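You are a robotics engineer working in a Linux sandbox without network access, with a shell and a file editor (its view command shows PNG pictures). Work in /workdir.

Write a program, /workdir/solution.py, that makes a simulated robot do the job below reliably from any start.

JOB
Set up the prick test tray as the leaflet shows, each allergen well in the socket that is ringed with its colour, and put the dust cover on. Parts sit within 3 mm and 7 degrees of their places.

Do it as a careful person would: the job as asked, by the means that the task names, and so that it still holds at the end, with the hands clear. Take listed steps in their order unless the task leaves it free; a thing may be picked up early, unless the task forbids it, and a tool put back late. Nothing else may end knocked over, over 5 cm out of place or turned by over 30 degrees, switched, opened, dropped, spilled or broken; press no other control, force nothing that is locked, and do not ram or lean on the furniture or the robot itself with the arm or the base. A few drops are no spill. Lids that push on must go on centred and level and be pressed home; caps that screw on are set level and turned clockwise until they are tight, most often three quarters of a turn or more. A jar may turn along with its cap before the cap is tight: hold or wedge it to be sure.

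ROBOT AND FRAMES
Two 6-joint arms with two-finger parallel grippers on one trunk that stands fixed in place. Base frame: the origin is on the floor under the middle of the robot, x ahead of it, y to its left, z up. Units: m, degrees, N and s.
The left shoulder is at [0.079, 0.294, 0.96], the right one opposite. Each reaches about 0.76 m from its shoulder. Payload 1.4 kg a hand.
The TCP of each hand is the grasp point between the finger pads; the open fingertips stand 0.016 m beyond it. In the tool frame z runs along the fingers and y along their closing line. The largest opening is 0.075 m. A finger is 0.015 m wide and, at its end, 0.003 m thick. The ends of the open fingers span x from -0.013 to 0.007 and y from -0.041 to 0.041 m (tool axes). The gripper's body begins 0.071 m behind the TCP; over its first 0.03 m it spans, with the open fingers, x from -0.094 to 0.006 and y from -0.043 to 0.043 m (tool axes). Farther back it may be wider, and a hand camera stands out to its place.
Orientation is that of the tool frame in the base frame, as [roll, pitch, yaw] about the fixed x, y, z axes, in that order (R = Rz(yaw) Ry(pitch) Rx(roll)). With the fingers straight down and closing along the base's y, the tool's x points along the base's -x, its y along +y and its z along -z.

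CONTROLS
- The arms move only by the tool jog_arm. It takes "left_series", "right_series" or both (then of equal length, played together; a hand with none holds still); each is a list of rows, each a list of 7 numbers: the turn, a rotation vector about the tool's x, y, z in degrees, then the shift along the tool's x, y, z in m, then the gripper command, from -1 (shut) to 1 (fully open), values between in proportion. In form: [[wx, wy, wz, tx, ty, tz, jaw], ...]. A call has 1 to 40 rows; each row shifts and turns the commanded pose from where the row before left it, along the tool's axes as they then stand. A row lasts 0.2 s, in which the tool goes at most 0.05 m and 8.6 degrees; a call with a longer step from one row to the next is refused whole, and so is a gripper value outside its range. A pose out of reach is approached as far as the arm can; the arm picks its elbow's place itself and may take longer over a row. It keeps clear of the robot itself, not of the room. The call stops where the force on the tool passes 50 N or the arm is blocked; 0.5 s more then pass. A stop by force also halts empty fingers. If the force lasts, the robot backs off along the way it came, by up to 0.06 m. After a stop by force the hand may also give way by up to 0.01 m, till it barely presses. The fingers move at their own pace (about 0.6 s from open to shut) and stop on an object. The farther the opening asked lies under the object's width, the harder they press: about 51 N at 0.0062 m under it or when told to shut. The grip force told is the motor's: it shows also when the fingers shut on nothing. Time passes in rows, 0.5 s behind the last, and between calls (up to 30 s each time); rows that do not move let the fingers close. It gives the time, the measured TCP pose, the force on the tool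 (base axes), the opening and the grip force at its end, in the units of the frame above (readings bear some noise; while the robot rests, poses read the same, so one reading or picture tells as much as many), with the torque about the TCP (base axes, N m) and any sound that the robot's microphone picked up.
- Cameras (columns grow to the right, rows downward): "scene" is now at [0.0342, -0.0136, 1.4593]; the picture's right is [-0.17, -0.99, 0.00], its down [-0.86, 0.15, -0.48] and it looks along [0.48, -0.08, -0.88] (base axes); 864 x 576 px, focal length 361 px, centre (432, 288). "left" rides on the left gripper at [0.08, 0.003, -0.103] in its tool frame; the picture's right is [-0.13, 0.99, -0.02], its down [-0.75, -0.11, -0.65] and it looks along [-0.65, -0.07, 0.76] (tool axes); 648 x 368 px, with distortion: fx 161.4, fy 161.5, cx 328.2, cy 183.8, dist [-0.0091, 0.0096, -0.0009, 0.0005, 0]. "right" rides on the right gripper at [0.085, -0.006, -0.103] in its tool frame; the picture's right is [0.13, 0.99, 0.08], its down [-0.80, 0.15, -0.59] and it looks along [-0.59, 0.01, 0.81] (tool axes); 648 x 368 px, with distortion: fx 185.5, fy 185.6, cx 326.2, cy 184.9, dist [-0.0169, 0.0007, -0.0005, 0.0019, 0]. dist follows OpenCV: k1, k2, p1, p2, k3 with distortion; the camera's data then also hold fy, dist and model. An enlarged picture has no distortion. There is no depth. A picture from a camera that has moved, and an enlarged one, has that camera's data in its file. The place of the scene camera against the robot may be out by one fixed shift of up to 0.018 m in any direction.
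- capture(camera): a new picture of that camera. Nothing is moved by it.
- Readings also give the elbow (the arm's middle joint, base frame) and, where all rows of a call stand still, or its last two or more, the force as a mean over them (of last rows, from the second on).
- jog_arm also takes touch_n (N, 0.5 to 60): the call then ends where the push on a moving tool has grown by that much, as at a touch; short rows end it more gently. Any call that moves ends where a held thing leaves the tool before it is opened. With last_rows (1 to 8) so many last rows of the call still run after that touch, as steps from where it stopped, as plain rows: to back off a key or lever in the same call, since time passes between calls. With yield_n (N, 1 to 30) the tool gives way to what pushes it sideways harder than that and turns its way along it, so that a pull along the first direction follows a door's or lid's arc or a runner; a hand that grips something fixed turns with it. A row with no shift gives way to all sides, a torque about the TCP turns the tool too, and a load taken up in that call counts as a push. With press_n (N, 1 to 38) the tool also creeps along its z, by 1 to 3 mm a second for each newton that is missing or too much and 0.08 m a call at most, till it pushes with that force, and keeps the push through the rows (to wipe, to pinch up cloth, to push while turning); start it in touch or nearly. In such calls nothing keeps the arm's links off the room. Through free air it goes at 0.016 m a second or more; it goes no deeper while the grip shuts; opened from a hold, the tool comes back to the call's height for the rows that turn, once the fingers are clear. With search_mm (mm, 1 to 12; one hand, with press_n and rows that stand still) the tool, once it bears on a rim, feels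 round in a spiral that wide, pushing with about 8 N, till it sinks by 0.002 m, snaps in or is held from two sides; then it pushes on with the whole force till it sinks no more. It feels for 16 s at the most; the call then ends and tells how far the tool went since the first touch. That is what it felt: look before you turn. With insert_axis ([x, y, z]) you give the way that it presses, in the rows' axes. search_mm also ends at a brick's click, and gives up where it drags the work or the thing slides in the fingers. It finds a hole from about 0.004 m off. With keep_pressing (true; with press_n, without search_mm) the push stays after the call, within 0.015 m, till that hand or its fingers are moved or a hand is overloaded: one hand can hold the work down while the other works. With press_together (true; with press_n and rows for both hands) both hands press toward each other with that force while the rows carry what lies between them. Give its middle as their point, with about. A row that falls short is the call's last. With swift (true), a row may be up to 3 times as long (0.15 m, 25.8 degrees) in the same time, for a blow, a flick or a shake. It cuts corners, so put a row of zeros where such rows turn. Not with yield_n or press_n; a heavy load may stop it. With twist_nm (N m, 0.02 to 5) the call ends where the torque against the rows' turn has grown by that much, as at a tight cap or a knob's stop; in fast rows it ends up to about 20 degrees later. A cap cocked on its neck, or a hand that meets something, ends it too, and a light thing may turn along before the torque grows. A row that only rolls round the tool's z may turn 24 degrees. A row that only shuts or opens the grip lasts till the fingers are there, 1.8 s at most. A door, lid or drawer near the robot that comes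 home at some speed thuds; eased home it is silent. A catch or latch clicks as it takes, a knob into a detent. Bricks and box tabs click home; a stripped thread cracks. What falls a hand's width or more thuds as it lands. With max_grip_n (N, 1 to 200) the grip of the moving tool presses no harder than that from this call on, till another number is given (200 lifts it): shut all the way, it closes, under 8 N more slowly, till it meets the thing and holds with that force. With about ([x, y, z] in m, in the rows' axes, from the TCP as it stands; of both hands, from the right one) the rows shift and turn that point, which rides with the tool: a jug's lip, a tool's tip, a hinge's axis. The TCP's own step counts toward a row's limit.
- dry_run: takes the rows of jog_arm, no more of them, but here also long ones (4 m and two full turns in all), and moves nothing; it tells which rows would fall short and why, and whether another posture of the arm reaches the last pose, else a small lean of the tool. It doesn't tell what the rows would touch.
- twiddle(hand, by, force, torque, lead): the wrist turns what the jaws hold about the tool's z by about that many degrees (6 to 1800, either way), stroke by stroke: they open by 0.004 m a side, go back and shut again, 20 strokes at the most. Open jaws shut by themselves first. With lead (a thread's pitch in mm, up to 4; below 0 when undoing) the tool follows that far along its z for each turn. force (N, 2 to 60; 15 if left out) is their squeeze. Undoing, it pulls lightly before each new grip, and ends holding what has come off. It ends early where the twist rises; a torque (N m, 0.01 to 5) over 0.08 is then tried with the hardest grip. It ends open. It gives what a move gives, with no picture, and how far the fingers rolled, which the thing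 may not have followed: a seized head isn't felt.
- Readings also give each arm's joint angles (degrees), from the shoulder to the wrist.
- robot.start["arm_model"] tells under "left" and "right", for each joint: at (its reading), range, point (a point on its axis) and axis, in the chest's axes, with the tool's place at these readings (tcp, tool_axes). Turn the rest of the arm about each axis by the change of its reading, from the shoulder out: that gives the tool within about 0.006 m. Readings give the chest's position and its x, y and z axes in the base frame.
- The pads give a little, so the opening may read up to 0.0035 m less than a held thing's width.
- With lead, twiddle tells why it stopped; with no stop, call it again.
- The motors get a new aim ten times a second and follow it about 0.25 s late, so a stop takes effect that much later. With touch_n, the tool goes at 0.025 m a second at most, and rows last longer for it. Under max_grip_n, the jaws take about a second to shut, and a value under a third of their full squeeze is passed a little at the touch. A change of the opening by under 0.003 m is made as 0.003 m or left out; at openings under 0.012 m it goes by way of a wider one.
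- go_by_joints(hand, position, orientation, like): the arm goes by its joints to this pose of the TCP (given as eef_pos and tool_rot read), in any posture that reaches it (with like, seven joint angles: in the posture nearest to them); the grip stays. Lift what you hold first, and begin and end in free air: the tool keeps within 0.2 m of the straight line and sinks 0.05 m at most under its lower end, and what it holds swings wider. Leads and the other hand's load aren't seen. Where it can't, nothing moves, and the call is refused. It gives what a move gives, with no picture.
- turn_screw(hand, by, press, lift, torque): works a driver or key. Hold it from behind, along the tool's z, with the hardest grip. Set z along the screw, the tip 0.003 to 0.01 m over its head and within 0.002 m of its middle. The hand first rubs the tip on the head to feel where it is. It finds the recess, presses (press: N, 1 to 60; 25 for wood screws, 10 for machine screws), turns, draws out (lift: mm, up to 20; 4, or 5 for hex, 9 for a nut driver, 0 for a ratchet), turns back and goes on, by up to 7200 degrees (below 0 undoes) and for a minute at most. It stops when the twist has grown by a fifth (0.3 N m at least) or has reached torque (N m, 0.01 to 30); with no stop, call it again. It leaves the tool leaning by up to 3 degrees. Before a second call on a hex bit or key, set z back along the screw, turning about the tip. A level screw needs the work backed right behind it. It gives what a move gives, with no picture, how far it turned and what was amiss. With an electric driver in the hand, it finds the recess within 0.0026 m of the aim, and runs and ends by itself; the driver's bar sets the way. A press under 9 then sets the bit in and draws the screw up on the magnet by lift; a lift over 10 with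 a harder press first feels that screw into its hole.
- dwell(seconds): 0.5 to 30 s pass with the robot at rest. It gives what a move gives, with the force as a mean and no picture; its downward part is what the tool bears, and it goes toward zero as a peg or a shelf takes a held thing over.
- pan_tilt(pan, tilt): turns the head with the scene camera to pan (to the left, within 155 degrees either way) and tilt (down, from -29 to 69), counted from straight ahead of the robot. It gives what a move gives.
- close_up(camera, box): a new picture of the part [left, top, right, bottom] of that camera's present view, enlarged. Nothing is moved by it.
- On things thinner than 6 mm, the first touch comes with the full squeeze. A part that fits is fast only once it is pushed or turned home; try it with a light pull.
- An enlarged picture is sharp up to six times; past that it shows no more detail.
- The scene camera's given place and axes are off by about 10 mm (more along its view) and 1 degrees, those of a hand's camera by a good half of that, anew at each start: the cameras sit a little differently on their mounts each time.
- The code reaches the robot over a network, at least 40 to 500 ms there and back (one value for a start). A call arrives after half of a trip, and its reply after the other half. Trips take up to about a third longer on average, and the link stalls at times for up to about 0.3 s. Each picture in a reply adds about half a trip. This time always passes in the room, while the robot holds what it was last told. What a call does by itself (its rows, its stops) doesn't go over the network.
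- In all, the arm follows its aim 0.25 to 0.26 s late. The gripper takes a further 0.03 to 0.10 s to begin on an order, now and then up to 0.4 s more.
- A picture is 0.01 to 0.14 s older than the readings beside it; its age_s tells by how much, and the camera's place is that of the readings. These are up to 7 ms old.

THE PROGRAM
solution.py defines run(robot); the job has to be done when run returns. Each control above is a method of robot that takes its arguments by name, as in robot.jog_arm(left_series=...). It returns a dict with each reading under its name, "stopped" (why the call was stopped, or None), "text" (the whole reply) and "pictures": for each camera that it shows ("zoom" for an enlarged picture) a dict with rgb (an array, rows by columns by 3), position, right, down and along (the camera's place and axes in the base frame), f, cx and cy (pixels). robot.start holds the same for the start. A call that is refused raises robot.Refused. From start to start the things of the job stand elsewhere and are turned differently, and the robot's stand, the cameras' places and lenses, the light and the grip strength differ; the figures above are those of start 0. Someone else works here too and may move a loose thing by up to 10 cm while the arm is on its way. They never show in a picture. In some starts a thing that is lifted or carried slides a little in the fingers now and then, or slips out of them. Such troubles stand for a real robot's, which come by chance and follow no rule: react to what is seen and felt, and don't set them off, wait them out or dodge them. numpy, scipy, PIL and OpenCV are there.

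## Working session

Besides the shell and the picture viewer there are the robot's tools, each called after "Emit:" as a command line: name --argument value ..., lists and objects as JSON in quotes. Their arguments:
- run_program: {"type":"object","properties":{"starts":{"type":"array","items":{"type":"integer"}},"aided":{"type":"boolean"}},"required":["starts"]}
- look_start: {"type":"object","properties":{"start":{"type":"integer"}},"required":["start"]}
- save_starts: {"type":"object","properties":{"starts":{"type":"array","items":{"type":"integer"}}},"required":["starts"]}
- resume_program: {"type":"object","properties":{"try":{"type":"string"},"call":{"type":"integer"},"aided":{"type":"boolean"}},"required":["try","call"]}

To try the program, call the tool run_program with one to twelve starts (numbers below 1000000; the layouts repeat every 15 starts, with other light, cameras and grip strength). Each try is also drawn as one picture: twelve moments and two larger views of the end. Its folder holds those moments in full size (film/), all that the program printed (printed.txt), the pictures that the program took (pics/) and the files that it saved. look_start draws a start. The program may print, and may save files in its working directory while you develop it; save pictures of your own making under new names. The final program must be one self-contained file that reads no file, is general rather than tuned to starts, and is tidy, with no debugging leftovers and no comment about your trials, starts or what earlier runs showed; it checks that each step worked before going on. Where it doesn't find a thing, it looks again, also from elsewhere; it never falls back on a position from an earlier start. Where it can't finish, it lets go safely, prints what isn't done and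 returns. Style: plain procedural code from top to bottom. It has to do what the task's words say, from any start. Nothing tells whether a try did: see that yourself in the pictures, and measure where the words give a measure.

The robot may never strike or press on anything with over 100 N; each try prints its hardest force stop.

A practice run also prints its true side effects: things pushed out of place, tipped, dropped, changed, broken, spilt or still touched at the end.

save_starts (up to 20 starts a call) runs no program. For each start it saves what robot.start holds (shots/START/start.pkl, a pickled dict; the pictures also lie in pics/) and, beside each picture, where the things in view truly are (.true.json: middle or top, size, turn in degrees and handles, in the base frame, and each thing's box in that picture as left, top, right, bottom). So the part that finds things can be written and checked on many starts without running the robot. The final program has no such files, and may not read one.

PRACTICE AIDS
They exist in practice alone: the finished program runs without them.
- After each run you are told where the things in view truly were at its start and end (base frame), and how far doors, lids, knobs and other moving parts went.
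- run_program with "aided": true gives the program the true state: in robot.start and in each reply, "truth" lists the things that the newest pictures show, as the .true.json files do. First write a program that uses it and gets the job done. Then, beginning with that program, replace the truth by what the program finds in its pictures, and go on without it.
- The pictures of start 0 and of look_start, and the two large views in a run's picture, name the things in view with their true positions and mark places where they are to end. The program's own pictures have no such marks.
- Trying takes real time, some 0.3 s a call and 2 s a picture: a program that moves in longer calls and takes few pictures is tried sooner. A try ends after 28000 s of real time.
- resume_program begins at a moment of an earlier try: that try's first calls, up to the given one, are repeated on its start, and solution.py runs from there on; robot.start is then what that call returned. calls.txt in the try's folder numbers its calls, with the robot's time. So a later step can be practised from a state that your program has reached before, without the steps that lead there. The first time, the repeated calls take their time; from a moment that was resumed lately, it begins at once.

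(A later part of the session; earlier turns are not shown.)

Emit:
run_program --starts '[1,2,3,4,5,6,7,8,9,10,11,12]'

```text
start 1: the program ran to its end; ended at 5 s after 9 calls; force stops 0; side effects: none; picture: runs/006_start1/film.png
truly, at the start (base frame, m): allergen well middle [0.308, 0.118, 0.764], turned -82.0 degrees; allergen well middle [0.626, 0.299, 0.747], turned 173.0 degrees; allergen well middle [0.606, 0.174, 0.764], turned -117.0 degrees; allergen well middle [0.291, 0.02, 0.756], turned 126.0 degrees; allergen well middle [0.55, 0.167, 0.764], turned 7.0 degrees; allergen well middle [0.288, 0.212, 0.756], turned -9.0 degrees; allergen well middle [0.504, 0.163, 0.764], turned 171.0 degrees; allergen well middle [0.599, 0.122, 0.763], turned -111.0 degrees; allergen well middle [0.491, 0.223, 0.764], turned 100.0 degrees; allergen well middle [0.619, -0.006, 0.763], turned 112.0 degrees; guide plate middle [0.366, -0.004, 0.77], turned 99.0 degrees; twin applicator middle [0.39, -0.152, 0.773], turned -3.0 degrees; twin applicator middle [0.426, -0.152, 0.773], turned -179.0 degrees; twin applicator middle [0.461, -0.153, 0.773], turned 179.0 degrees; twin applicator middle [0.497, -0.154, 0.773], turned 179.0 degrees; twin applicator middle [0.532, -0.154, 0.773], turned 179.0 degrees
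truly, at the end (base frame, m): allergen well middle [0.308, 0.118, 0.764], turned -82.0 degrees; allergen well middle [0.626, 0.299, 0.747], turned 173.0 degrees; allergen well middle [0.606, 0.174, 0.764], turned -117.0 degrees; allergen well middle [0.291, 0.02, 0.756], turned 126.0 degrees; allergen well middle [0.55, 0.167, 0.764], turned 7.0 degrees; allergen well middle [0.288, 0.212, 0.756], turned -9.0 degrees; allergen well middle [0.504, 0.163, 0.764], turned 171.0 degrees; allergen well middle [0.599, 0.122, 0.763], turned -111.0 degrees; allergen well middle [0.491, 0.223, 0.764], turned 100.0 degrees; allergen well middle [0.619, -0.006, 0.763], turned 112.0 degrees; guide plate middle [0.366, -0.004, 0.77], turned 99.0 degrees; twin applicator middle [0.39, -0.152, 0.773], turned -3.0 degrees; twin applicator middle [0.426, -0.152, 0.773], turned -179.0 degrees; twin applicator middle [0.461, -0.153, 0.773], turned 179.0 degrees; twin applicator middle [0.497, -0.154, 0.773], turned 179.0 degrees; twin applicator middle [0.532, -0.154, 0.773], turned 179.0 degrees

start 2: the program ran to its end; ended at 5 s after 9 calls; force stops 0; side effects: none; picture: runs/006_start2/film.png
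truly, at the start (base frame, m): allergen well middle [0.26, 0.299, 0.765], turned 144.0 degrees; allergen well middle [0.368, 0.259, 0.773], turned -112.0 degrees; allergen well middle [0.49, 0.202, 0.773], turned 15.0 degrees; allergen well middle [0.564, 0.076, 0.773], turned 172.0 degrees; allergen well middle [0.425, 0.262, 0.773], turned 37.0 degrees; allergen well middle [0.543, 0.175, 0.773], turned 13.0 degrees; allergen well middle [0.269, -0.073, 0.773], turned -18.0 degrees; allergen well middle [0.533, 0.258, 0.773], turned 173.0 degrees; allergen well middle [0.3, 0.287, 0.773], turned -138.0 degrees; allergen well middle [0.343, 0.138, 0.773], turned 25.0 degrees; guide plate middle [0.352, 0.01, 0.78], turned 91.0 degrees; twin applicator middle [0.347, -0.145, 0.782], turned 177.0 degrees; twin applicator middle [0.382, -0.147, 0.782], turned 177.0 degrees; twin applicator middle [0.418, -0.149, 0.782], turned 177.0 degrees; twin applicator middle [0.453, -0.15, 0.782], turned -1.0 degrees; twin applicator middle [0.489, -0.152, 0.782], turned 177.0 degrees
truly, at the end (base frame, m): allergen well middle [0.26, 0.299, 0.765], turned 144.0 degrees; allergen well middle [0.368, 0.259, 0.773], turned -112.0 degrees; allergen well middle [0.49, 0.202, 0.773], turned 15.0 degrees; allergen well middle [0.564, 0.076, 0.773], turned 172.0 degrees; allergen well middle [0.425, 0.262, 0.773], turned 37.0 degrees; allergen well middle [0.543, 0.175, 0.773], turned 13.0 degrees; allergen well middle [0.269, -0.073, 0.773], turned -18.0 degrees; allergen well middle [0.533, 0.258, 0.773], turned 173.0 degrees; allergen well middle [0.3, 0.287, 0.773], turned -138.0 degrees; allergen well middle [0.343, 0.138, 0.773], turned 25.0 degrees; guide plate middle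 [0.352, 0.01, 0.78], turned 91.0 degrees; twin applicator middle [0.347, -0.145, 0.782], turned 177.0 degrees; twin applicator middle [0.382, -0.147, 0.782], turned 177.0 degrees; twin applicator middle [0.418, -0.149, 0.782], turned 177.0 degrees; twin applicator middle [0.453, -0.15, 0.782], turned -1.0 degrees; twin applicator middle [0.489, -0.152, 0.782], turned 177.0 degrees

start 3: the program ran to its end; ended at 8 s after 9 calls; force stops 0; side effects: none; picture: runs/006_start3/film.png
truly, at the start (base frame, m): allergen well middle [0.312, 0.325, 0.748], turned -96.0 degrees; allergen well middle [0.579, 0.049, 0.756], turned -89.0 degrees; allergen well middle [0.281, 0.185, 0.748], turned -68.0 degrees; allergen well middle [0.55, 0.206, 0.756], turned 2.0 degrees; allergen well middle [0.265, -0.08, 0.748], turned -37.0 degrees; allergen well middle [0.289, 0.282, 0.748], turned 68.0 degrees; allergen well middle [0.281, 0.121, 0.748], turned -118.0 degrees; allergen well middle [0.304, 0.097, 0.756], turned 153.0 degrees; allergen well middle [0.331, 0.186, 0.756], turned 43.0 degrees; allergen well middle [0.369, 0.208, 0.756], turned 115.0 degrees; guide plate middle [0.366, 0.039, 0.762], turned 70.0 degrees; twin applicator middle [0.364, -0.115, 0.765], turned 175.0 degrees; twin applicator middle [0.397, -0.119, 0.765], turned 175.0 degrees; twin applicator middle [0.431, -0.122, 0.765], turned 175.0 degrees; twin applicator middle [0.464, -0.125, 0.765], turned 175.0 degrees; twin applicator middle [0.498, -0.128, 0.765], turned 173.0 degrees
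truly, at the end (base frame, m): allergen well middle [0.312, 0.325, 0.748], turned -96.0 degrees; allergen well middle [0.579, 0.049, 0.756], turned -89.0 degrees; allergen well middle [0.281, 0.185, 0.748], turned -68.0 degrees; allergen well middle [0.55, 0.206, 0.756], turned 2.0 degrees; allergen well middle [0.265, -0.08, 0.748], turned -37.0 degrees; allergen well middle [0.289, 0.282, 0.748], turned 68.0 degrees; allergen well middle [0.281, 0.121, 0.748], turned -118.0 degrees; allergen well middle [0.304, 0.097, 0.756], turned 153.0 degrees; allergen well middle [0.331, 0.186, 0.756], turned 43.0 degrees; allergen well middle [0.369, 0.208, 0.756], turned 115.0 degrees; guide plate middle [0.366, 0.039, 0.762], turned 70.0 degrees; twin applicator middle [0.364, -0.115, 0.765], turned 175.0 degrees; twin applicator middle [0.397, -0.119, 0.765], turned 175.0 degrees; twin applicator middle [0.431, -0.122, 0.765], turned 175.0 degrees; twin applicator middle [0.464, -0.125, 0.765], turned 175.0 degrees; twin applicator middle [0.498, -0.128, 0.765], turned 173.0 degrees

start 4: the program ran to its end; ended at 7 s after 9 calls; force stops 0; side effects: none; picture: runs/006_start4/film.png
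truly, at the start (base frame, m): allergen well middle [0.491, 0.201, 0.769], turned 140.0 degrees; allergen well middle [0.328, 0.184, 0.769], turned 102.0 degrees; allergen well middle [0.307, 0.216, 0.769], turned -96.0 degrees; allergen well middle [0.306, 0.159, 0.769], turned -2.0 degrees; allergen well middle [0.561, 0.08, 0.769], turned -12.0 degrees; allergen well middle [0.219, 0.201, 0.753], turned 99.0 degrees; allergen well middle [0.535, 0.207, 0.769], turned 111.0 degrees; allergen well middle [0.24, 0.256, 0.761], turned 116.0 degrees; allergen well middle [0.443, 0.248, 0.769], turned 16.0 degrees; allergen well middle [0.538, 0.279, 0.769], turned -32.0 degrees; guide plate middle [0.372, -0.019, 0.775], turned 87.0 degrees; twin applicator middle [0.394, -0.154, 0.777], turned -171.0 degrees; twin applicator middle [0.427, -0.149, 0.777], turned -171.0 degrees; twin applicator middle [0.459, -0.144, 0.777], turned 9.0 degrees; twin applicator middle [0.492, -0.139, 0.777], turned -171.0 degrees; twin applicator middle [0.525, -0.134, 0.777], turned -171.0 degrees
truly, at the end (base frame, m): allergen well middle [0.491, 0.201, 0.769], turned 140.0 degrees; allergen well middle [0.328, 0.184, 0.769], turned 102.0 degrees; allergen well middle [0.307, 0.216, 0.769], turned -96.0 degrees; allergen well middle [0.306, 0.159, 0.769], turned -2.0 degrees; allergen well middle [0.561, 0.08, 0.769], turned -12.0 degrees; allergen well middle [0.219, 0.201, 0.753], turned 99.0 degrees; allergen well middle [0.535, 0.207, 0.769], turned 111.0 degrees; allergen well middle [0.24, 0.256, 0.761], turned 116.0 degrees; allergen well middle [0.443, 0.248, 0.769], turned 16.0 degrees; allergen well middle [0.538, 0.279, 0.769], turned -32.0 degrees; guide plate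 middle [0.372, -0.019, 0.775], turned 87.0 degrees; twin applicator middle [0.394, -0.154, 0.777], turned -171.0 degrees; twin applicator middle [0.427, -0.149, 0.777], turned -171.0 degrees; twin applicator middle [0.459, -0.144, 0.777], turned 9.0 degrees; twin applicator middle [0.492, -0.139, 0.777], turned -171.0 degrees; twin applicator middle [0.525, -0.134, 0.777], turned -171.0 degrees

start 5: the program ran to its end; ended at 4 s after 9 calls; force stops 0; side effects: none; picture: runs/006_start5/film.png
truly, at the start (base frame, m): allergen well middle [0.239, 0.11, 0.774], turned -67.0 degrees; allergen well middle [0.41, 0.119, 0.774], turned -9.0 degrees; allergen well middle [0.576, -0.02, 0.758], turned 97.0 degrees; allergen well middle [0.561, 0.221, 0.758], turned -90.0 degrees; allergen well middle [0.543, -0.094, 0.774], turned 36.0 degrees; allergen well middle [0.253, 0.251, 0.766], turned -126.0 degrees; allergen well middle [0.232, -0.034, 0.766], turned -95.0 degrees; allergen well middle [0.217, 0.052, 0.766], turned -76.0 degrees; allergen well middle [0.316, 0.08, 0.774], turned -136.0 degrees; allergen well middle [0.468, 0.27, 0.766], turned 83.0 degrees; guide plate middle [0.337, -0.051, 0.78], turned 96.0 degrees; twin applicator middle [0.35, -0.186, 0.782], turned -175.0 degrees; twin applicator middle [0.383, -0.183, 0.782], turned -175.0 degrees; twin applicator middle [0.416, -0.18, 0.782], turned -175.0 degrees; twin applicator middle [0.449, -0.177, 0.782], turned 2.0 degrees; twin applicator middle [0.482, -0.174, 0.782], turned -175.0 degrees
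truly, at the end (base frame, m): allergen well middle [0.239, 0.11, 0.774], turned -67.0 degrees; allergen well middle [0.41, 0.119, 0.774], turned -9.0 degrees; allergen well middle [0.576, -0.02, 0.758], turned 97.0 degrees; allergen well middle [0.561, 0.221, 0.758], turned -90.0 degrees; allergen well middle [0.543, -0.094, 0.774], turned 36.0 degrees; allergen well middle [0.253, 0.251, 0.766], turned -126.0 degrees; allergen well middle [0.232, -0.034, 0.766], turned -95.0 degrees; allergen well middle [0.217, 0.052, 0.766], turned -76.0 degrees; allergen well middle [0.316, 0.08, 0.774], turned -136.0 degrees; allergen well middle [0.468, 0.27, 0.766], turned 83.0 degrees; guide plate middle [0.337, -0.051, 0.78], turned 96.0 degrees; twin applicator middle [0.35, -0.186, 0.782], turned -175.0 degrees; twin applicator middle [0.383, -0.183, 0.782], turned -175.0 degrees; twin applicator middle [0.416, -0.18, 0.782], turned -175.0 degrees; twin applicator middle [0.449, -0.177, 0.782], turned 2.0 degrees; twin applicator middle [0.482, -0.174, 0.782], turned -175.0 degrees

start 6: the program ran to its end; ended at 5 s after 9 calls; force stops 0; side effects: none; picture: runs/006_start6/film.png
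truly, at the start (base frame, m): allergen well middle [0.402, 0.167, 0.76], turned 8.0 degrees; allergen well middle [0.554, 0.154, 0.76], turned 51.0 degrees; allergen well middle [0.607, 0.298, 0.744], turned 176.0 degrees; allergen well middle [0.466, 0.269, 0.76], turned 119.0 degrees; allergen well middle [0.473, 0.305, 0.752], turned -13.0 degrees; allergen well middle [0.331, 0.164, 0.76], turned 0.0 degrees; allergen well middle [0.546, 0.311, 0.752], turned 44.0 degrees; allergen well middle [0.554, 0.246, 0.76], turned 70.0 degrees; allergen well middle [0.61, 0.019, 0.76], turned -128.0 degrees; allergen well middle [0.494, 0.151, 0.76], turned -120.0 degrees; guide plate middle [0.389, 0.045, 0.766], turned 91.0 degrees; twin applicator middle [0.388, -0.115, 0.769], turned 176.0 degrees; twin applicator middle [0.422, -0.117, 0.769], turned 176.0 degrees; twin applicator middle [0.455, -0.12, 0.769], turned 176.0 degrees; twin applicator middle [0.489, -0.122, 0.769], turned 176.0 degrees; twin applicator middle [0.522, -0.125, 0.769], turned 176.0 degrees
truly, at the end (base frame, m): allergen well middle [0.402, 0.167, 0.76], turned 8.0 degrees; allergen well middle [0.554, 0.154, 0.76], turned 51.0 degrees; allergen well middle [0.607, 0.298, 0.744], turned 176.0 degrees; allergen well middle [0.466, 0.269, 0.76], turned 119.0 degrees; allergen well middle [0.473, 0.305, 0.752], turned -13.0 degrees; allergen well middle [0.331, 0.164, 0.76], turned 0.0 degrees; allergen well middle [0.546, 0.311, 0.752], turned 44.0 degrees; allergen well middle [0.554, 0.246, 0.76], turned 70.0 degrees; allergen well middle [0.61, 0.019, 0.76], turned -128.0 degrees; allergen well middle [0.494, 0.151, 0.76], turned -120.0 degrees; guide plate middle [0.389, 0.045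, 0.766], turned 91.0 degrees; twin applicator middle [0.388, -0.115, 0.769], turned 176.0 degrees; twin applicator middle [0.422, -0.117, 0.769], turned 176.0 degrees; twin applicator middle [0.455, -0.12, 0.769], turned 176.0 degrees; twin applicator middle [0.489, -0.122, 0.769], turned 176.0 degrees; twin applicator middle [0.522, -0.125, 0.769], turned 176.0 degrees

start 7: the program ran to its end; ended at 5 s after 9 calls; force stops 0; side effects: none; picture: runs/006_start7/film.png
truly, at the start (base frame, m): allergen well middle [0.221, 0.031, 0.773], turned -24.0 degrees; allergen well middle [0.312, 0.105, 0.773], turned 58.0 degrees; allergen well middle [0.506, 0.116, 0.773], turned -90.0 degrees; allergen well middle [0.305, 0.256, 0.766], turned -101.0 degrees; allergen well middle [0.426, 0.06, 0.773], turned 51.0 degrees; allergen well middle [0.28, 0.22, 0.773], turned 147.0 degrees; allergen well middle [0.476, 0.13, 0.773], turned -29.0 degrees; allergen well middle [0.428, 0.109, 0.773], turned 63.0 degrees; allergen well middle [0.549, 0.208, 0.766], turned 156.0 degrees; allergen well middle [0.316, 0.167, 0.773], turned 151.0 degrees; guide plate middle [0.277, -0.042, 0.78], turned 81.0 degrees; twin applicator middle [0.266, -0.188, 0.782], turned 171.0 degrees; twin applicator middle [0.299, -0.193, 0.782], turned 171.0 degrees; twin applicator middle [0.332, -0.199, 0.782], turned 171.0 degrees; twin applicator middle [0.366, -0.204, 0.782], turned 171.0 degrees; twin applicator middle [0.399, -0.209, 0.782], turned 171.0 degrees
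truly, at the end (base frame, m): allergen well middle [0.221, 0.031, 0.773], turned -24.0 degrees; allergen well middle [0.312, 0.105, 0.773], turned 58.0 degrees; allergen well middle [0.506, 0.116, 0.773], turned -90.0 degrees; allergen well middle [0.305, 0.256, 0.766], turned -101.0 degrees; allergen well middle [0.426, 0.06, 0.773], turned 51.0 degrees; allergen well middle [0.28, 0.22, 0.773], turned 147.0 degrees; allergen well middle [0.476, 0.13, 0.773], turned -29.0 degrees; allergen well middle [0.428, 0.109, 0.773], turned 63.0 degrees; allergen well middle [0.549, 0.208, 0.766], turned 156.0 degrees; allergen well middle [0.316, 0.167, 0.773], turned 151.0 degrees; guide plate middle [0.277, -0.042, 0.78], turned 81.0 degrees; twin applicator middle [0.266, -0.188, 0.782], turned 171.0 degrees; twin applicator middle [0.299, -0.193, 0.782], turned 171.0 degrees; twin applicator middle [0.332, -0.199, 0.782], turned 171.0 degrees; twin applicator middle [0.366, -0.204, 0.782], turned 171.0 degrees; twin applicator middle [0.399, -0.209, 0.782], turned 171.0 degrees

start 8: the program ran to its end; ended at 5 s after 9 calls; force stops 0; side effects: none; picture: runs/006_start8/film.png
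truly, at the start (base frame, m): allergen well middle [0.265, 0.182, 0.751], turned 51.0 degrees; allergen well middle [0.472, 0.443, 0.759], turned 24.0 degrees; allergen well middle [0.254, 0.417, 0.759], turned 105.0 degrees; allergen well middle [0.481, 0.337, 0.759], turned 54.0 degrees; allergen well middle [0.284, 0.112, 0.751], turned -86.0 degrees; allergen well middle [0.408, 0.343, 0.759], turned 105.0 degrees; allergen well middle [0.355, 0.358, 0.759], turned -39.0 degrees; allergen well middle [0.256, 0.308, 0.759], turned 0.0 degrees; allergen well middle [0.449, 0.385, 0.759], turned 59.0 degrees; allergen well middle [0.27, 0.267, 0.759], turned 19.0 degrees; guide plate middle [0.36, 0.181, 0.766], turned -77.0 degrees; twin applicator middle [0.417, 0.025, 0.768], turned -165.0 degrees; twin applicator middle [0.452, 0.034, 0.768], turned -165.0 degrees; twin applicator middle [0.486, 0.043, 0.768], turned -165.0 degrees; twin applicator middle [0.52, 0.053, 0.768], turned -165.0 degrees; twin applicator middle [0.555, 0.062, 0.768], turned -165.0 degrees
truly, at the end (base frame, m): allergen well middle [0.265, 0.182, 0.751], turned 51.0 degrees; allergen well middle [0.472, 0.443, 0.759], turned 24.0 degrees; allergen well middle [0.254, 0.417, 0.759], turned 105.0 degrees; allergen well middle [0.481, 0.337, 0.759], turned 54.0 degrees; allergen well middle [0.284, 0.112, 0.751], turned -86.0 degrees; allergen well middle [0.408, 0.343, 0.759], turned 105.0 degrees; allergen well middle [0.355, 0.358, 0.759], turned -39.0 degrees; allergen well middle [0.256, 0.308, 0.759], turned 0.0 degrees; allergen well middle [0.449, 0.385, 0.759], turned 59.0 degrees; allergen well middle [0.27, 0.267, 0.759], turned 19.0 degrees; guide plate middle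 [0.36, 0.181, 0.766], turned -77.0 degrees; twin applicator middle [0.417, 0.025, 0.768], turned -165.0 degrees; twin applicator middle [0.452, 0.034, 0.768], turned -165.0 degrees; twin applicator middle [0.486, 0.043, 0.768], turned -165.0 degrees; twin applicator middle [0.52, 0.053, 0.768], turned -165.0 degrees; twin applicator middle [0.555, 0.062, 0.768], turned -165.0 degrees

start 9: the program ran to its end; ended at 4 s after 9 calls; force stops 0; side effects: none; picture: runs/006_start9/film.png
truly, at the start (base frame, m): allergen well middle [0.539, 0.08, 0.765], turned -172.0 degrees; allergen well middle [0.654, 0.157, 0.765], turned -44.0 degrees; allergen well middle [0.326, 0.174, 0.757], turned 53.0 degrees; allergen well middle [0.347, 0.13, 0.765], turned -90.0 degrees; allergen well middle [0.428, 0.04, 0.765], turned 116.0 degrees; allergen well middle [0.613, 0.029, 0.765], turned 26.0 degrees; allergen well middle [0.424, 0.101, 0.765], turned -16.0 degrees; allergen well middle [0.586, 0.048, 0.765], turned 156.0 degrees; allergen well middle [0.352, -0.06, 0.765], turned -79.0 degrees; allergen well middle [0.395, 0.149, 0.765], turned 34.0 degrees; guide plate middle [0.416, -0.124, 0.772], turned -79.0 degrees; twin applicator middle [0.441, -0.257, 0.774], turned -179.0 degrees; twin applicator middle [0.475, -0.256, 0.774], turned -179.0 degrees; twin applicator middle [0.51, -0.255, 0.774], turned -179.0 degrees; twin applicator middle [0.545, -0.255, 0.774], turned -179.0 degrees; twin applicator middle [0.58, -0.254, 0.774], turned -179.0 degrees
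truly, at the end (base frame, m): allergen well middle [0.539, 0.08, 0.765], turned -172.0 degrees; allergen well middle [0.654, 0.157, 0.765], turned -44.0 degrees; allergen well middle [0.326, 0.174, 0.757], turned 53.0 degrees; allergen well middle [0.347, 0.13, 0.765], turned -90.0 degrees; allergen well middle [0.428, 0.04, 0.765], turned 116.0 degrees; allergen well middle [0.613, 0.029, 0.765], turned 26.0 degrees; allergen well middle [0.424, 0.101, 0.765], turned -16.0 degrees; allergen well middle [0.586, 0.048, 0.765], turned 156.0 degrees; allergen well middle [0.352, -0.06, 0.765], turned -79.0 degrees; allergen well middle [0.395, 0.149, 0.765], turned 34.0 degrees; guide plate middle [0.416, -0.124, 0.772], turned -79.0 degrees; twin applicator middle [0.441, -0.257, 0.774], turned -179.0 degrees; twin applicator middle [0.475, -0.256, 0.774], turned -179.0 degrees; twin applicator middle [0.51, -0.255, 0.774], turned -179.0 degrees; twin applicator middle [0.545, -0.255, 0.774], turned -179.0 degrees; twin applicator middle [0.58, -0.254, 0.774], turned -179.0 degrees

start 10: the program ran to its end; ended at 6 s after 9 calls; force stops 0; side effects: none; picture: runs/006_start10/film.png
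truly, at the start (base frame, m): allergen well middle [0.506, 0.017, 0.769], turned 60.0 degrees; allergen well middle [0.435, 0.217, 0.769], turned -93.0 degrees; allergen well middle [0.486, 0.191, 0.769], turned -101.0 degrees; allergen well middle [0.262, 0.268, 0.753], turned 179.0 degrees; allergen well middle [0.382, 0.13, 0.769], turned -49.0 degrees; allergen well middle [0.281, 0.181, 0.769], turned -111.0 degrees; allergen well middle [0.194, 0.008, 0.761], turned -102.0 degrees; allergen well middle [0.377, 0.226, 0.769], turned -37.0 degrees; allergen well middle [0.446, 0.149, 0.769], turned 100.0 degrees; allergen well middle [0.217, 0.218, 0.769], turned 105.0 degrees; guide plate middle [0.303, -0.028, 0.776], turned 97.0 degrees; twin applicator middle [0.317, -0.179, 0.778], turned -174.0 degrees; twin applicator middle [0.352, -0.175, 0.778], turned -174.0 degrees; twin applicator middle [0.387, -0.171, 0.778], turned 3.0 degrees; twin applicator middle [0.421, -0.168, 0.778], turned -174.0 degrees; twin applicator middle [0.456, -0.164, 0.778], turned -174.0 degrees
truly, at the end (base frame, m): allergen well middle [0.506, 0.017, 0.769], turned 60.0 degrees; allergen well middle [0.435, 0.217, 0.769], turned -93.0 degrees; allergen well middle [0.486, 0.191, 0.769], turned -101.0 degrees; allergen well middle [0.262, 0.268, 0.753], turned 179.0 degrees; allergen well middle [0.382, 0.13, 0.769], turned -49.0 degrees; allergen well middle [0.281, 0.181, 0.769], turned -111.0 degrees; allergen well middle [0.194, 0.008, 0.761], turned -102.0 degrees; allergen well middle [0.377, 0.226, 0.769], turned -37.0 degrees; allergen well middle [0.446, 0.149, 0.769], turned 100.0 degrees; allergen well middle [0.217, 0.218, 0.769], turned 105.0 degrees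; guide plate middle [0.303, -0.028, 0.776], turned 97.0 degrees; twin applicator middle [0.317, -0.179, 0.778], turned -174.0 degrees; twin applicator middle [0.352, -0.175, 0.778], turned -174.0 degrees; twin applicator middle [0.387, -0.171, 0.778], turned 3.0 degrees; twin applicator middle [0.421, -0.168, 0.778], turned -174.0 degrees; twin applicator middle [0.456, -0.164, 0.778], turned -174.0 degrees

start 11: the program ran to its end; ended at 8 s after 9 calls; force stops 0; side effects: none; picture: runs/006_start11/film.png
truly, at the start (base frame, m): allergen well middle [0.59, 0.077, 0.771], turned -84.0 degrees; allergen well middle [0.283, -0.17, 0.763], turned -155.0 degrees; allergen well middle [0.658, -0.012, 0.771], turned -14.0 degrees; allergen well middle [0.446, 0.227, 0.763], turned 101.0 degrees; allergen well middle [0.446, 0.1, 0.771], turned -120.0 degrees; allergen well middle [0.611, 0.039, 0.771], turned 171.0 degrees; allergen well middle [0.397, 0.242, 0.763], turned -12.0 degrees; allergen well middle [0.493, 0.219, 0.763], turned -124.0 degrees; allergen well middle [0.604, 0.149, 0.771], turned -48.0 degrees; allergen well middle [0.301, -0.044, 0.754], turned -102.0 degrees; guide plate middle [0.417, -0.063, 0.778], turned -108.0 degrees; twin applicator middle [0.378, -0.216, 0.78], turned 166.0 degrees; twin applicator middle [0.412, -0.225, 0.78], turned 166.0 degrees; twin applicator middle [0.447, -0.234, 0.78], turned 166.0 degrees; twin applicator middle [0.481, -0.242, 0.78], turned 166.0 degrees; twin applicator middle [0.515, -0.251, 0.78], turned 166.0 degrees
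truly, at the end (base frame, m): allergen well middle [0.59, 0.077, 0.771], turned -84.0 degrees; allergen well middle [0.283, -0.17, 0.763], turned -155.0 degrees; allergen well middle [0.658, -0.012, 0.771], turned -14.0 degrees; allergen well middle [0.446, 0.227, 0.763], turned 101.0 degrees; allergen well middle [0.446, 0.1, 0.771], turned -120.0 degrees; allergen well middle [0.611, 0.039, 0.771], turned 171.0 degrees; allergen well middle [0.397, 0.242, 0.763], turned -12.0 degrees; allergen well middle [0.493, 0.219, 0.763], turned -124.0 degrees; allergen well middle [0.604, 0.149, 0.771], turned -48.0 degrees; allergen well middle [0.301, -0.044, 0.754], turned -102.0 degrees; guide plate middle [0.417, -0.063, 0.778], turned -108.0 degrees; twin applicator middle [0.378, -0.216, 0.78], turned 166.0 degrees; twin applicator middle [0.412, -0.225, 0.78], turned 166.0 degrees; twin applicator middle [0.447, -0.234, 0.78], turned 166.0 degrees; twin applicator middle [0.481, -0.242, 0.78], turned 166.0 degrees; twin applicator middle [0.515, -0.251, 0.78], turned 166.0 degrees

start 12: the program ran to its end; ended at 5 s after 9 calls; force stops 0; side effects: none; picture: runs/006_start12/film.png
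truly, at the start (base frame, m): allergen well middle [0.536, 0.26, 0.774], turned 28.0 degrees; allergen well middle [0.342, 0.241, 0.774], turned 136.0 degrees; allergen well middle [0.53, 0.209, 0.774], turned -12.0 degrees; allergen well middle [0.281, 0.33, 0.766], turned 50.0 degrees; allergen well middle [0.271, 0.022, 0.766], turned -59.0 degrees; allergen well middle [0.602, 0.196, 0.774], turned 111.0 degrees; allergen well middle [0.578, 0.092, 0.774], turned -70.0 degrees; allergen well middle [0.312, 0.303, 0.774], turned -123.0 degrees; allergen well middle [0.584, 0.276, 0.774], turned -50.0 degrees; allergen well middle [0.285, -0.05, 0.774], turned -165.0 degrees; guide plate middle [0.357, 0.052, 0.781], turned 93.0 degrees; twin applicator middle [0.37, -0.089, 0.783], turned -2.0 degrees; twin applicator middle [0.404, -0.091, 0.783], turned 178.0 degrees; twin applicator middle [0.438, -0.092, 0.783], turned 178.0 degrees; twin applicator middle [0.473, -0.094, 0.783], turned 178.0 degrees; twin applicator middle [0.507, -0.095, 0.783], turned 178.0 degrees
truly, at the end (base frame, m): allergen well middle [0.536, 0.26, 0.774], turned 28.0 degrees; allergen well middle [0.342, 0.241, 0.774], turned 136.0 degrees; allergen well middle [0.53, 0.209, 0.774], turned -12.0 degrees; allergen well middle [0.281, 0.33, 0.766], turned 50.0 degrees; allergen well middle [0.271, 0.022, 0.766], turned -59.0 degrees; allergen well middle [0.602, 0.196, 0.774], turned 111.0 degrees; allergen well middle [0.578, 0.092, 0.774], turned -70.0 degrees; allergen well middle [0.312, 0.303, 0.774], turned -123.0 degrees; allergen well middle [0.584, 0.276, 0.774], turned -50.0 degrees; allergen well middle [0.285, -0.05, 0.774], turned -165.0 degrees; guide plate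 middle [0.357, 0.052, 0.781], turned 93.0 degrees; twin applicator middle [0.37, -0.089, 0.783], turned -2.0 degrees; twin applicator middle [0.404, -0.091, 0.783], turned 178.0 degrees; twin applicator middle [0.438, -0.092, 0.783], turned 178.0 degrees; twin applicator middle [0.473, -0.094, 0.783], turned 178.0 degrees; twin applicator middle [0.507, -0.095, 0.783], turned 178.0 degrees
```

Emit:
run_program --starts '[0,13,14]'

```text
start 0: the program ran to its end; ended at 4 s after 9 calls; force stops 0; side effects: none; picture: runs/007_start0/film.png
truly, at the start (base frame, m): allergen well middle [0.539, 0.105, 0.762], turned -69.0 degrees; allergen well middle [0.306, -0.134, 0.754], turned -170.0 degrees; allergen well middle [0.282, 0.036, 0.754], turned -37.0 degrees; allergen well middle [0.432, 0.141, 0.762], turned -104.0 degrees; allergen well middle [0.495, 0.148, 0.762], turned 77.0 degrees; allergen well middle [0.561, 0.271, 0.745], turned -172.0 degrees; allergen well middle [0.364, 0.172, 0.762], turned -63.0 degrees; allergen well middle [0.594, 0.163, 0.762], turned -143.0 degrees; allergen well middle [0.439, 0.195, 0.762], turned 36.0 degrees; allergen well middle [0.491, 0.208, 0.762], turned -84.0 degrees; guide plate middle [0.395, -0.052, 0.768], turned -93.0 degrees; twin applicator middle [0.422, -0.202, 0.771], turned -172.0 degrees; twin applicator middle [0.456, -0.197, 0.771], turned -172.0 degrees; twin applicator middle [0.489, -0.192, 0.771], turned -172.0 degrees; twin applicator middle [0.523, -0.188, 0.771], turned -172.0 degrees; twin applicator middle [0.557, -0.183, 0.771], turned -172.0 degrees
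truly, at the end (base frame, m): allergen well middle [0.539, 0.105, 0.762], turned -69.0 degrees; allergen well middle [0.306, -0.134, 0.754], turned -170.0 degrees; allergen well middle [0.282, 0.036, 0.754], turned -37.0 degrees; allergen well middle [0.432, 0.141, 0.762], turned -104.0 degrees; allergen well middle [0.495, 0.148, 0.762], turned 77.0 degrees; allergen well middle [0.561, 0.271, 0.745], turned -172.0 degrees; allergen well middle [0.364, 0.172, 0.762], turned -63.0 degrees; allergen well middle [0.594, 0.163, 0.762], turned -143.0 degrees; allergen well middle [0.439, 0.195, 0.762], turned 36.0 degrees; allergen well middle [0.491, 0.208, 0.762], turned -84.0 degrees; guide plate middle [0.395, -0.052, 0.768], turned -93.0 degrees; twin applicator middle [0.422, -0.202, 0.771], turned -172.0 degrees; twin applicator middle [0.456, -0.197, 0.771], turned -172.0 degrees; twin applicator middle [0.489, -0.192, 0.771], turned -172.0 degrees; twin applicator middle [0.523, -0.188, 0.771], turned -172.0 degrees; twin applicator middle [0.557, -0.183, 0.771], turned -172.0 degrees

start 13: the program ran to its end; ended at 6 s after 9 calls; force stops 0; side effects: none; picture: runs/007_start13/film.png
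truly, at the start (base frame, m): allergen well middle [0.382, 0.147, 0.76], turned 19.0 degrees; allergen well middle [0.265, -0.222, 0.76], turned 80.0 degrees; allergen well middle [0.335, 0.088, 0.76], turned -130.0 degrees; allergen well middle [0.218, -0.076, 0.76], turned -179.0 degrees; allergen well middle [0.301, 0.169, 0.76], turned 103.0 degrees; allergen well middle [0.425, 0.212, 0.753], turned -132.0 degrees; allergen well middle [0.415, 0.12, 0.76], turned 108.0 degrees; allergen well middle [0.417, 0.07, 0.76], turned 117.0 degrees; allergen well middle [0.467, -0.231, 0.76], turned -6.0 degrees; allergen well middle [0.514, 0.078, 0.76], turned 45.0 degrees; guide plate middle [0.301, -0.076, 0.767], turned 80.0 degrees; twin applicator middle [0.302, -0.239, 0.77], turned -179.0 degrees; twin applicator middle [0.337, -0.238, 0.77], turned -179.0 degrees; twin applicator middle [0.371, -0.237, 0.77], turned -179.0 degrees; twin applicator middle [0.406, -0.236, 0.77], turned -179.0 degrees; twin applicator middle [0.44, -0.236, 0.77], turned -179.0 degrees
truly, at the end (base frame, m): allergen well middle [0.382, 0.147, 0.76], turned 19.0 degrees; allergen well middle [0.265, -0.222, 0.76], turned 80.0 degrees; allergen well middle [0.335, 0.088, 0.76], turned -130.0 degrees; allergen well middle [0.218, -0.076, 0.76], turned -179.0 degrees; allergen well middle [0.301, 0.169, 0.76], turned 103.0 degrees; allergen well middle [0.425, 0.212, 0.753], turned -132.0 degrees; allergen well middle [0.415, 0.12, 0.76], turned 108.0 degrees; allergen well middle [0.417, 0.07, 0.76], turned 117.0 degrees; allergen well middle [0.467, -0.231, 0.76], turned -6.0 degrees; allergen well middle [0.514, 0.078, 0.76], turned 45.0 degrees; guide plate middle [0.301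, -0.076, 0.767], turned 80.0 degrees; twin applicator middle [0.302, -0.239, 0.77], turned -179.0 degrees; twin applicator middle [0.337, -0.238, 0.77], turned -179.0 degrees; twin applicator middle [0.371, -0.237, 0.77], turned -179.0 degrees; twin applicator middle [0.406, -0.236, 0.77], turned -179.0 degrees; twin applicator middle [0.44, -0.236, 0.77], turned -179.0 degrees

start 14: the program ran to its end; ended at 3 s after 9 calls; force stops 0; side effects: none; picture: runs/007_start14/film.png
truly, at the start (base frame, m): allergen well middle [0.547, 0.131, 0.774], turned -11.0 degrees; allergen well middle [0.397, 0.29, 0.774], turned -179.0 degrees; allergen well middle [0.416, 0.233, 0.774], turned 168.0 degrees; allergen well middle [0.291, -0.107, 0.774], turned 20.0 degrees; allergen well middle [0.315, 0.261, 0.774], turned 129.0 degrees; allergen well middle [0.475, 0.192, 0.774], turned 71.0 degrees; allergen well middle [0.239, 0.172, 0.774], turned -81.0 degrees; allergen well middle [0.258, 0.25, 0.774], turned 10.0 degrees; allergen well middle [0.495, 0.259, 0.774], turned 69.0 degrees; allergen well middle [0.438, 0.264, 0.774], turned -19.0 degrees; guide plate middle [0.351, 0.024, 0.781], turned 96.0 degrees; twin applicator middle [0.383, -0.14, 0.783], turned -169.0 degrees; twin applicator middle [0.418, -0.133, 0.783], turned -169.0 degrees; twin applicator middle [0.453, -0.126, 0.783], turned -169.0 degrees; twin applicator middle [0.489, -0.119, 0.783], turned -169.0 degrees; twin applicator middle [0.524, -0.112, 0.783], turned -169.0 degrees
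truly, at the end (base frame, m): allergen well middle [0.547, 0.131, 0.774], turned -11.0 degrees; allergen well middle [0.397, 0.29, 0.774], turned -179.0 degrees; allergen well middle [0.416, 0.233, 0.774], turned 168.0 degrees; allergen well middle [0.291, -0.107, 0.774], turned 20.0 degrees; allergen well middle [0.315, 0.261, 0.774], turned 129.0 degrees; allergen well middle [0.475, 0.192, 0.774], turned 71.0 degrees; allergen well middle [0.239, 0.172, 0.774], turned -81.0 degrees; allergen well middle [0.258, 0.25, 0.774], turned 10.0 degrees; allergen well middle [0.495, 0.259, 0.774], turned 69.0 degrees; allergen well middle [0.438, 0.264, 0.774], turned -19.0 degrees; guide plate middle [0.351, 0.024, 0.781], turned 96.0 degrees; twin applicator middle [0.383, -0.14, 0.783], turned -169.0 degrees; twin applicator middle [0.418, -0.133, 0.783], turned -169.0 degrees; twin applicator middle [0.453, -0.126, 0.783], turned -169.0 degrees; twin applicator middle [0.489, -0.119, 0.783], turned -169.0 degrees; twin applicator middle [0.524, -0.112, 0.783], turned -169.0 degrees
```

```bash
cd /workdir
cat > dev/sheet.py <<'E'
import sys,cv2,numpy as np
def sheet(files,out,cols,w):
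    ims=[]
    for f in files:
        im=cv2.imread(f) if isinstance(f,str) else f
        ims.append(cv2.resize(im,(w,int(im.shape[0]*w/im.shape[1])),interpolation=cv2.INTER_AREA))
    h=max(i.shape[0] for i in ims)
    ims=[np.pad(i,((0,h-i.shape[0]),(0,0),(0,0))) for i in ims]
    while len(ims)%cols: ims.append(np.zeros_like(ims[0]))
    cv2.imwrite(out,np.vstack([np.hstack(ims[i:i+cols]) for i in range(0,len(ims),cols)]))
if __name__=='__main__':
    sheet(sys.argv[4:],sys.argv[1],int(sys.argv[2]),int(sys.argv[3]))
E
ls runs/006_start1/pics; python3 dev/sheet.py /tmp/a.png 3 600 runs/006_start{1,2,3,4,5,6,7,8,9}/pics/002_zoom.png
```

```text
000_left.json
000_left.png
000_right.json
000_right.png
000_scene.json
000_scene.png
004_scene.json
004_scene.png
005_zoom.json
005_zoom.png
006_zoom.json
006_zoom.png
007_zoom.json
007_zoom.png
008_zoom.json
008_zoom.png
009_zoom.json
009_zoom.png[ WARN:0@0.010] global loadsave.cpp:275 findDecoder imread_('runs/006_start1/pics/002_zoom.png'): can't open/read file: check file path/integrity
Traceback (most recent call last):
  File "/workdir/dev/sheet.py", line 12, in <module>
    sheet(sys.argv[4:],sys.argv[1],int(sys.argv[2]),int(sys.argv[3]))
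    ~~~~~^^^^^^^^^^^^^^^^^^^^^^^^^^^^^^^^^^^^^^^^^^^^^^^^^^^^^^^^^^^^
  File "/workdir/dev/sheet.py", line 6, in sheet
    ims.append(cv2.resize(im,(w,int(im.shape[0]*w/im.shape[1])),interpolation=cv2.INTER_AREA))
                                    ^^^^^^^^
AttributeError: 'NoneType' object has no attribute 'shape'
```

```bash
cd /workdir && mkdir -p survey && for s in 1 2 3 4 5 6 7 8 9 10 11 12; do cp -r runs/006_start$s/pics survey/$s; done; for s in 0 13 14; do cp -r runs/007_start$s/pics survey/$s; done; python3 dev/sheet.py /tmp/a.png 3 620 survey/{0,1,2,3,4,5,6,7,8}/005_zoom.png; python3 dev/sheet.py /tmp/b.png 3 620 survey/{9,10,11,12,13,14}/005_zoom.png; df -h /workdir
```

```text
Filesystem      Size  Used Avail Use% Mounted on
/dev/vda        252G  1.8G   80G   3% /
```

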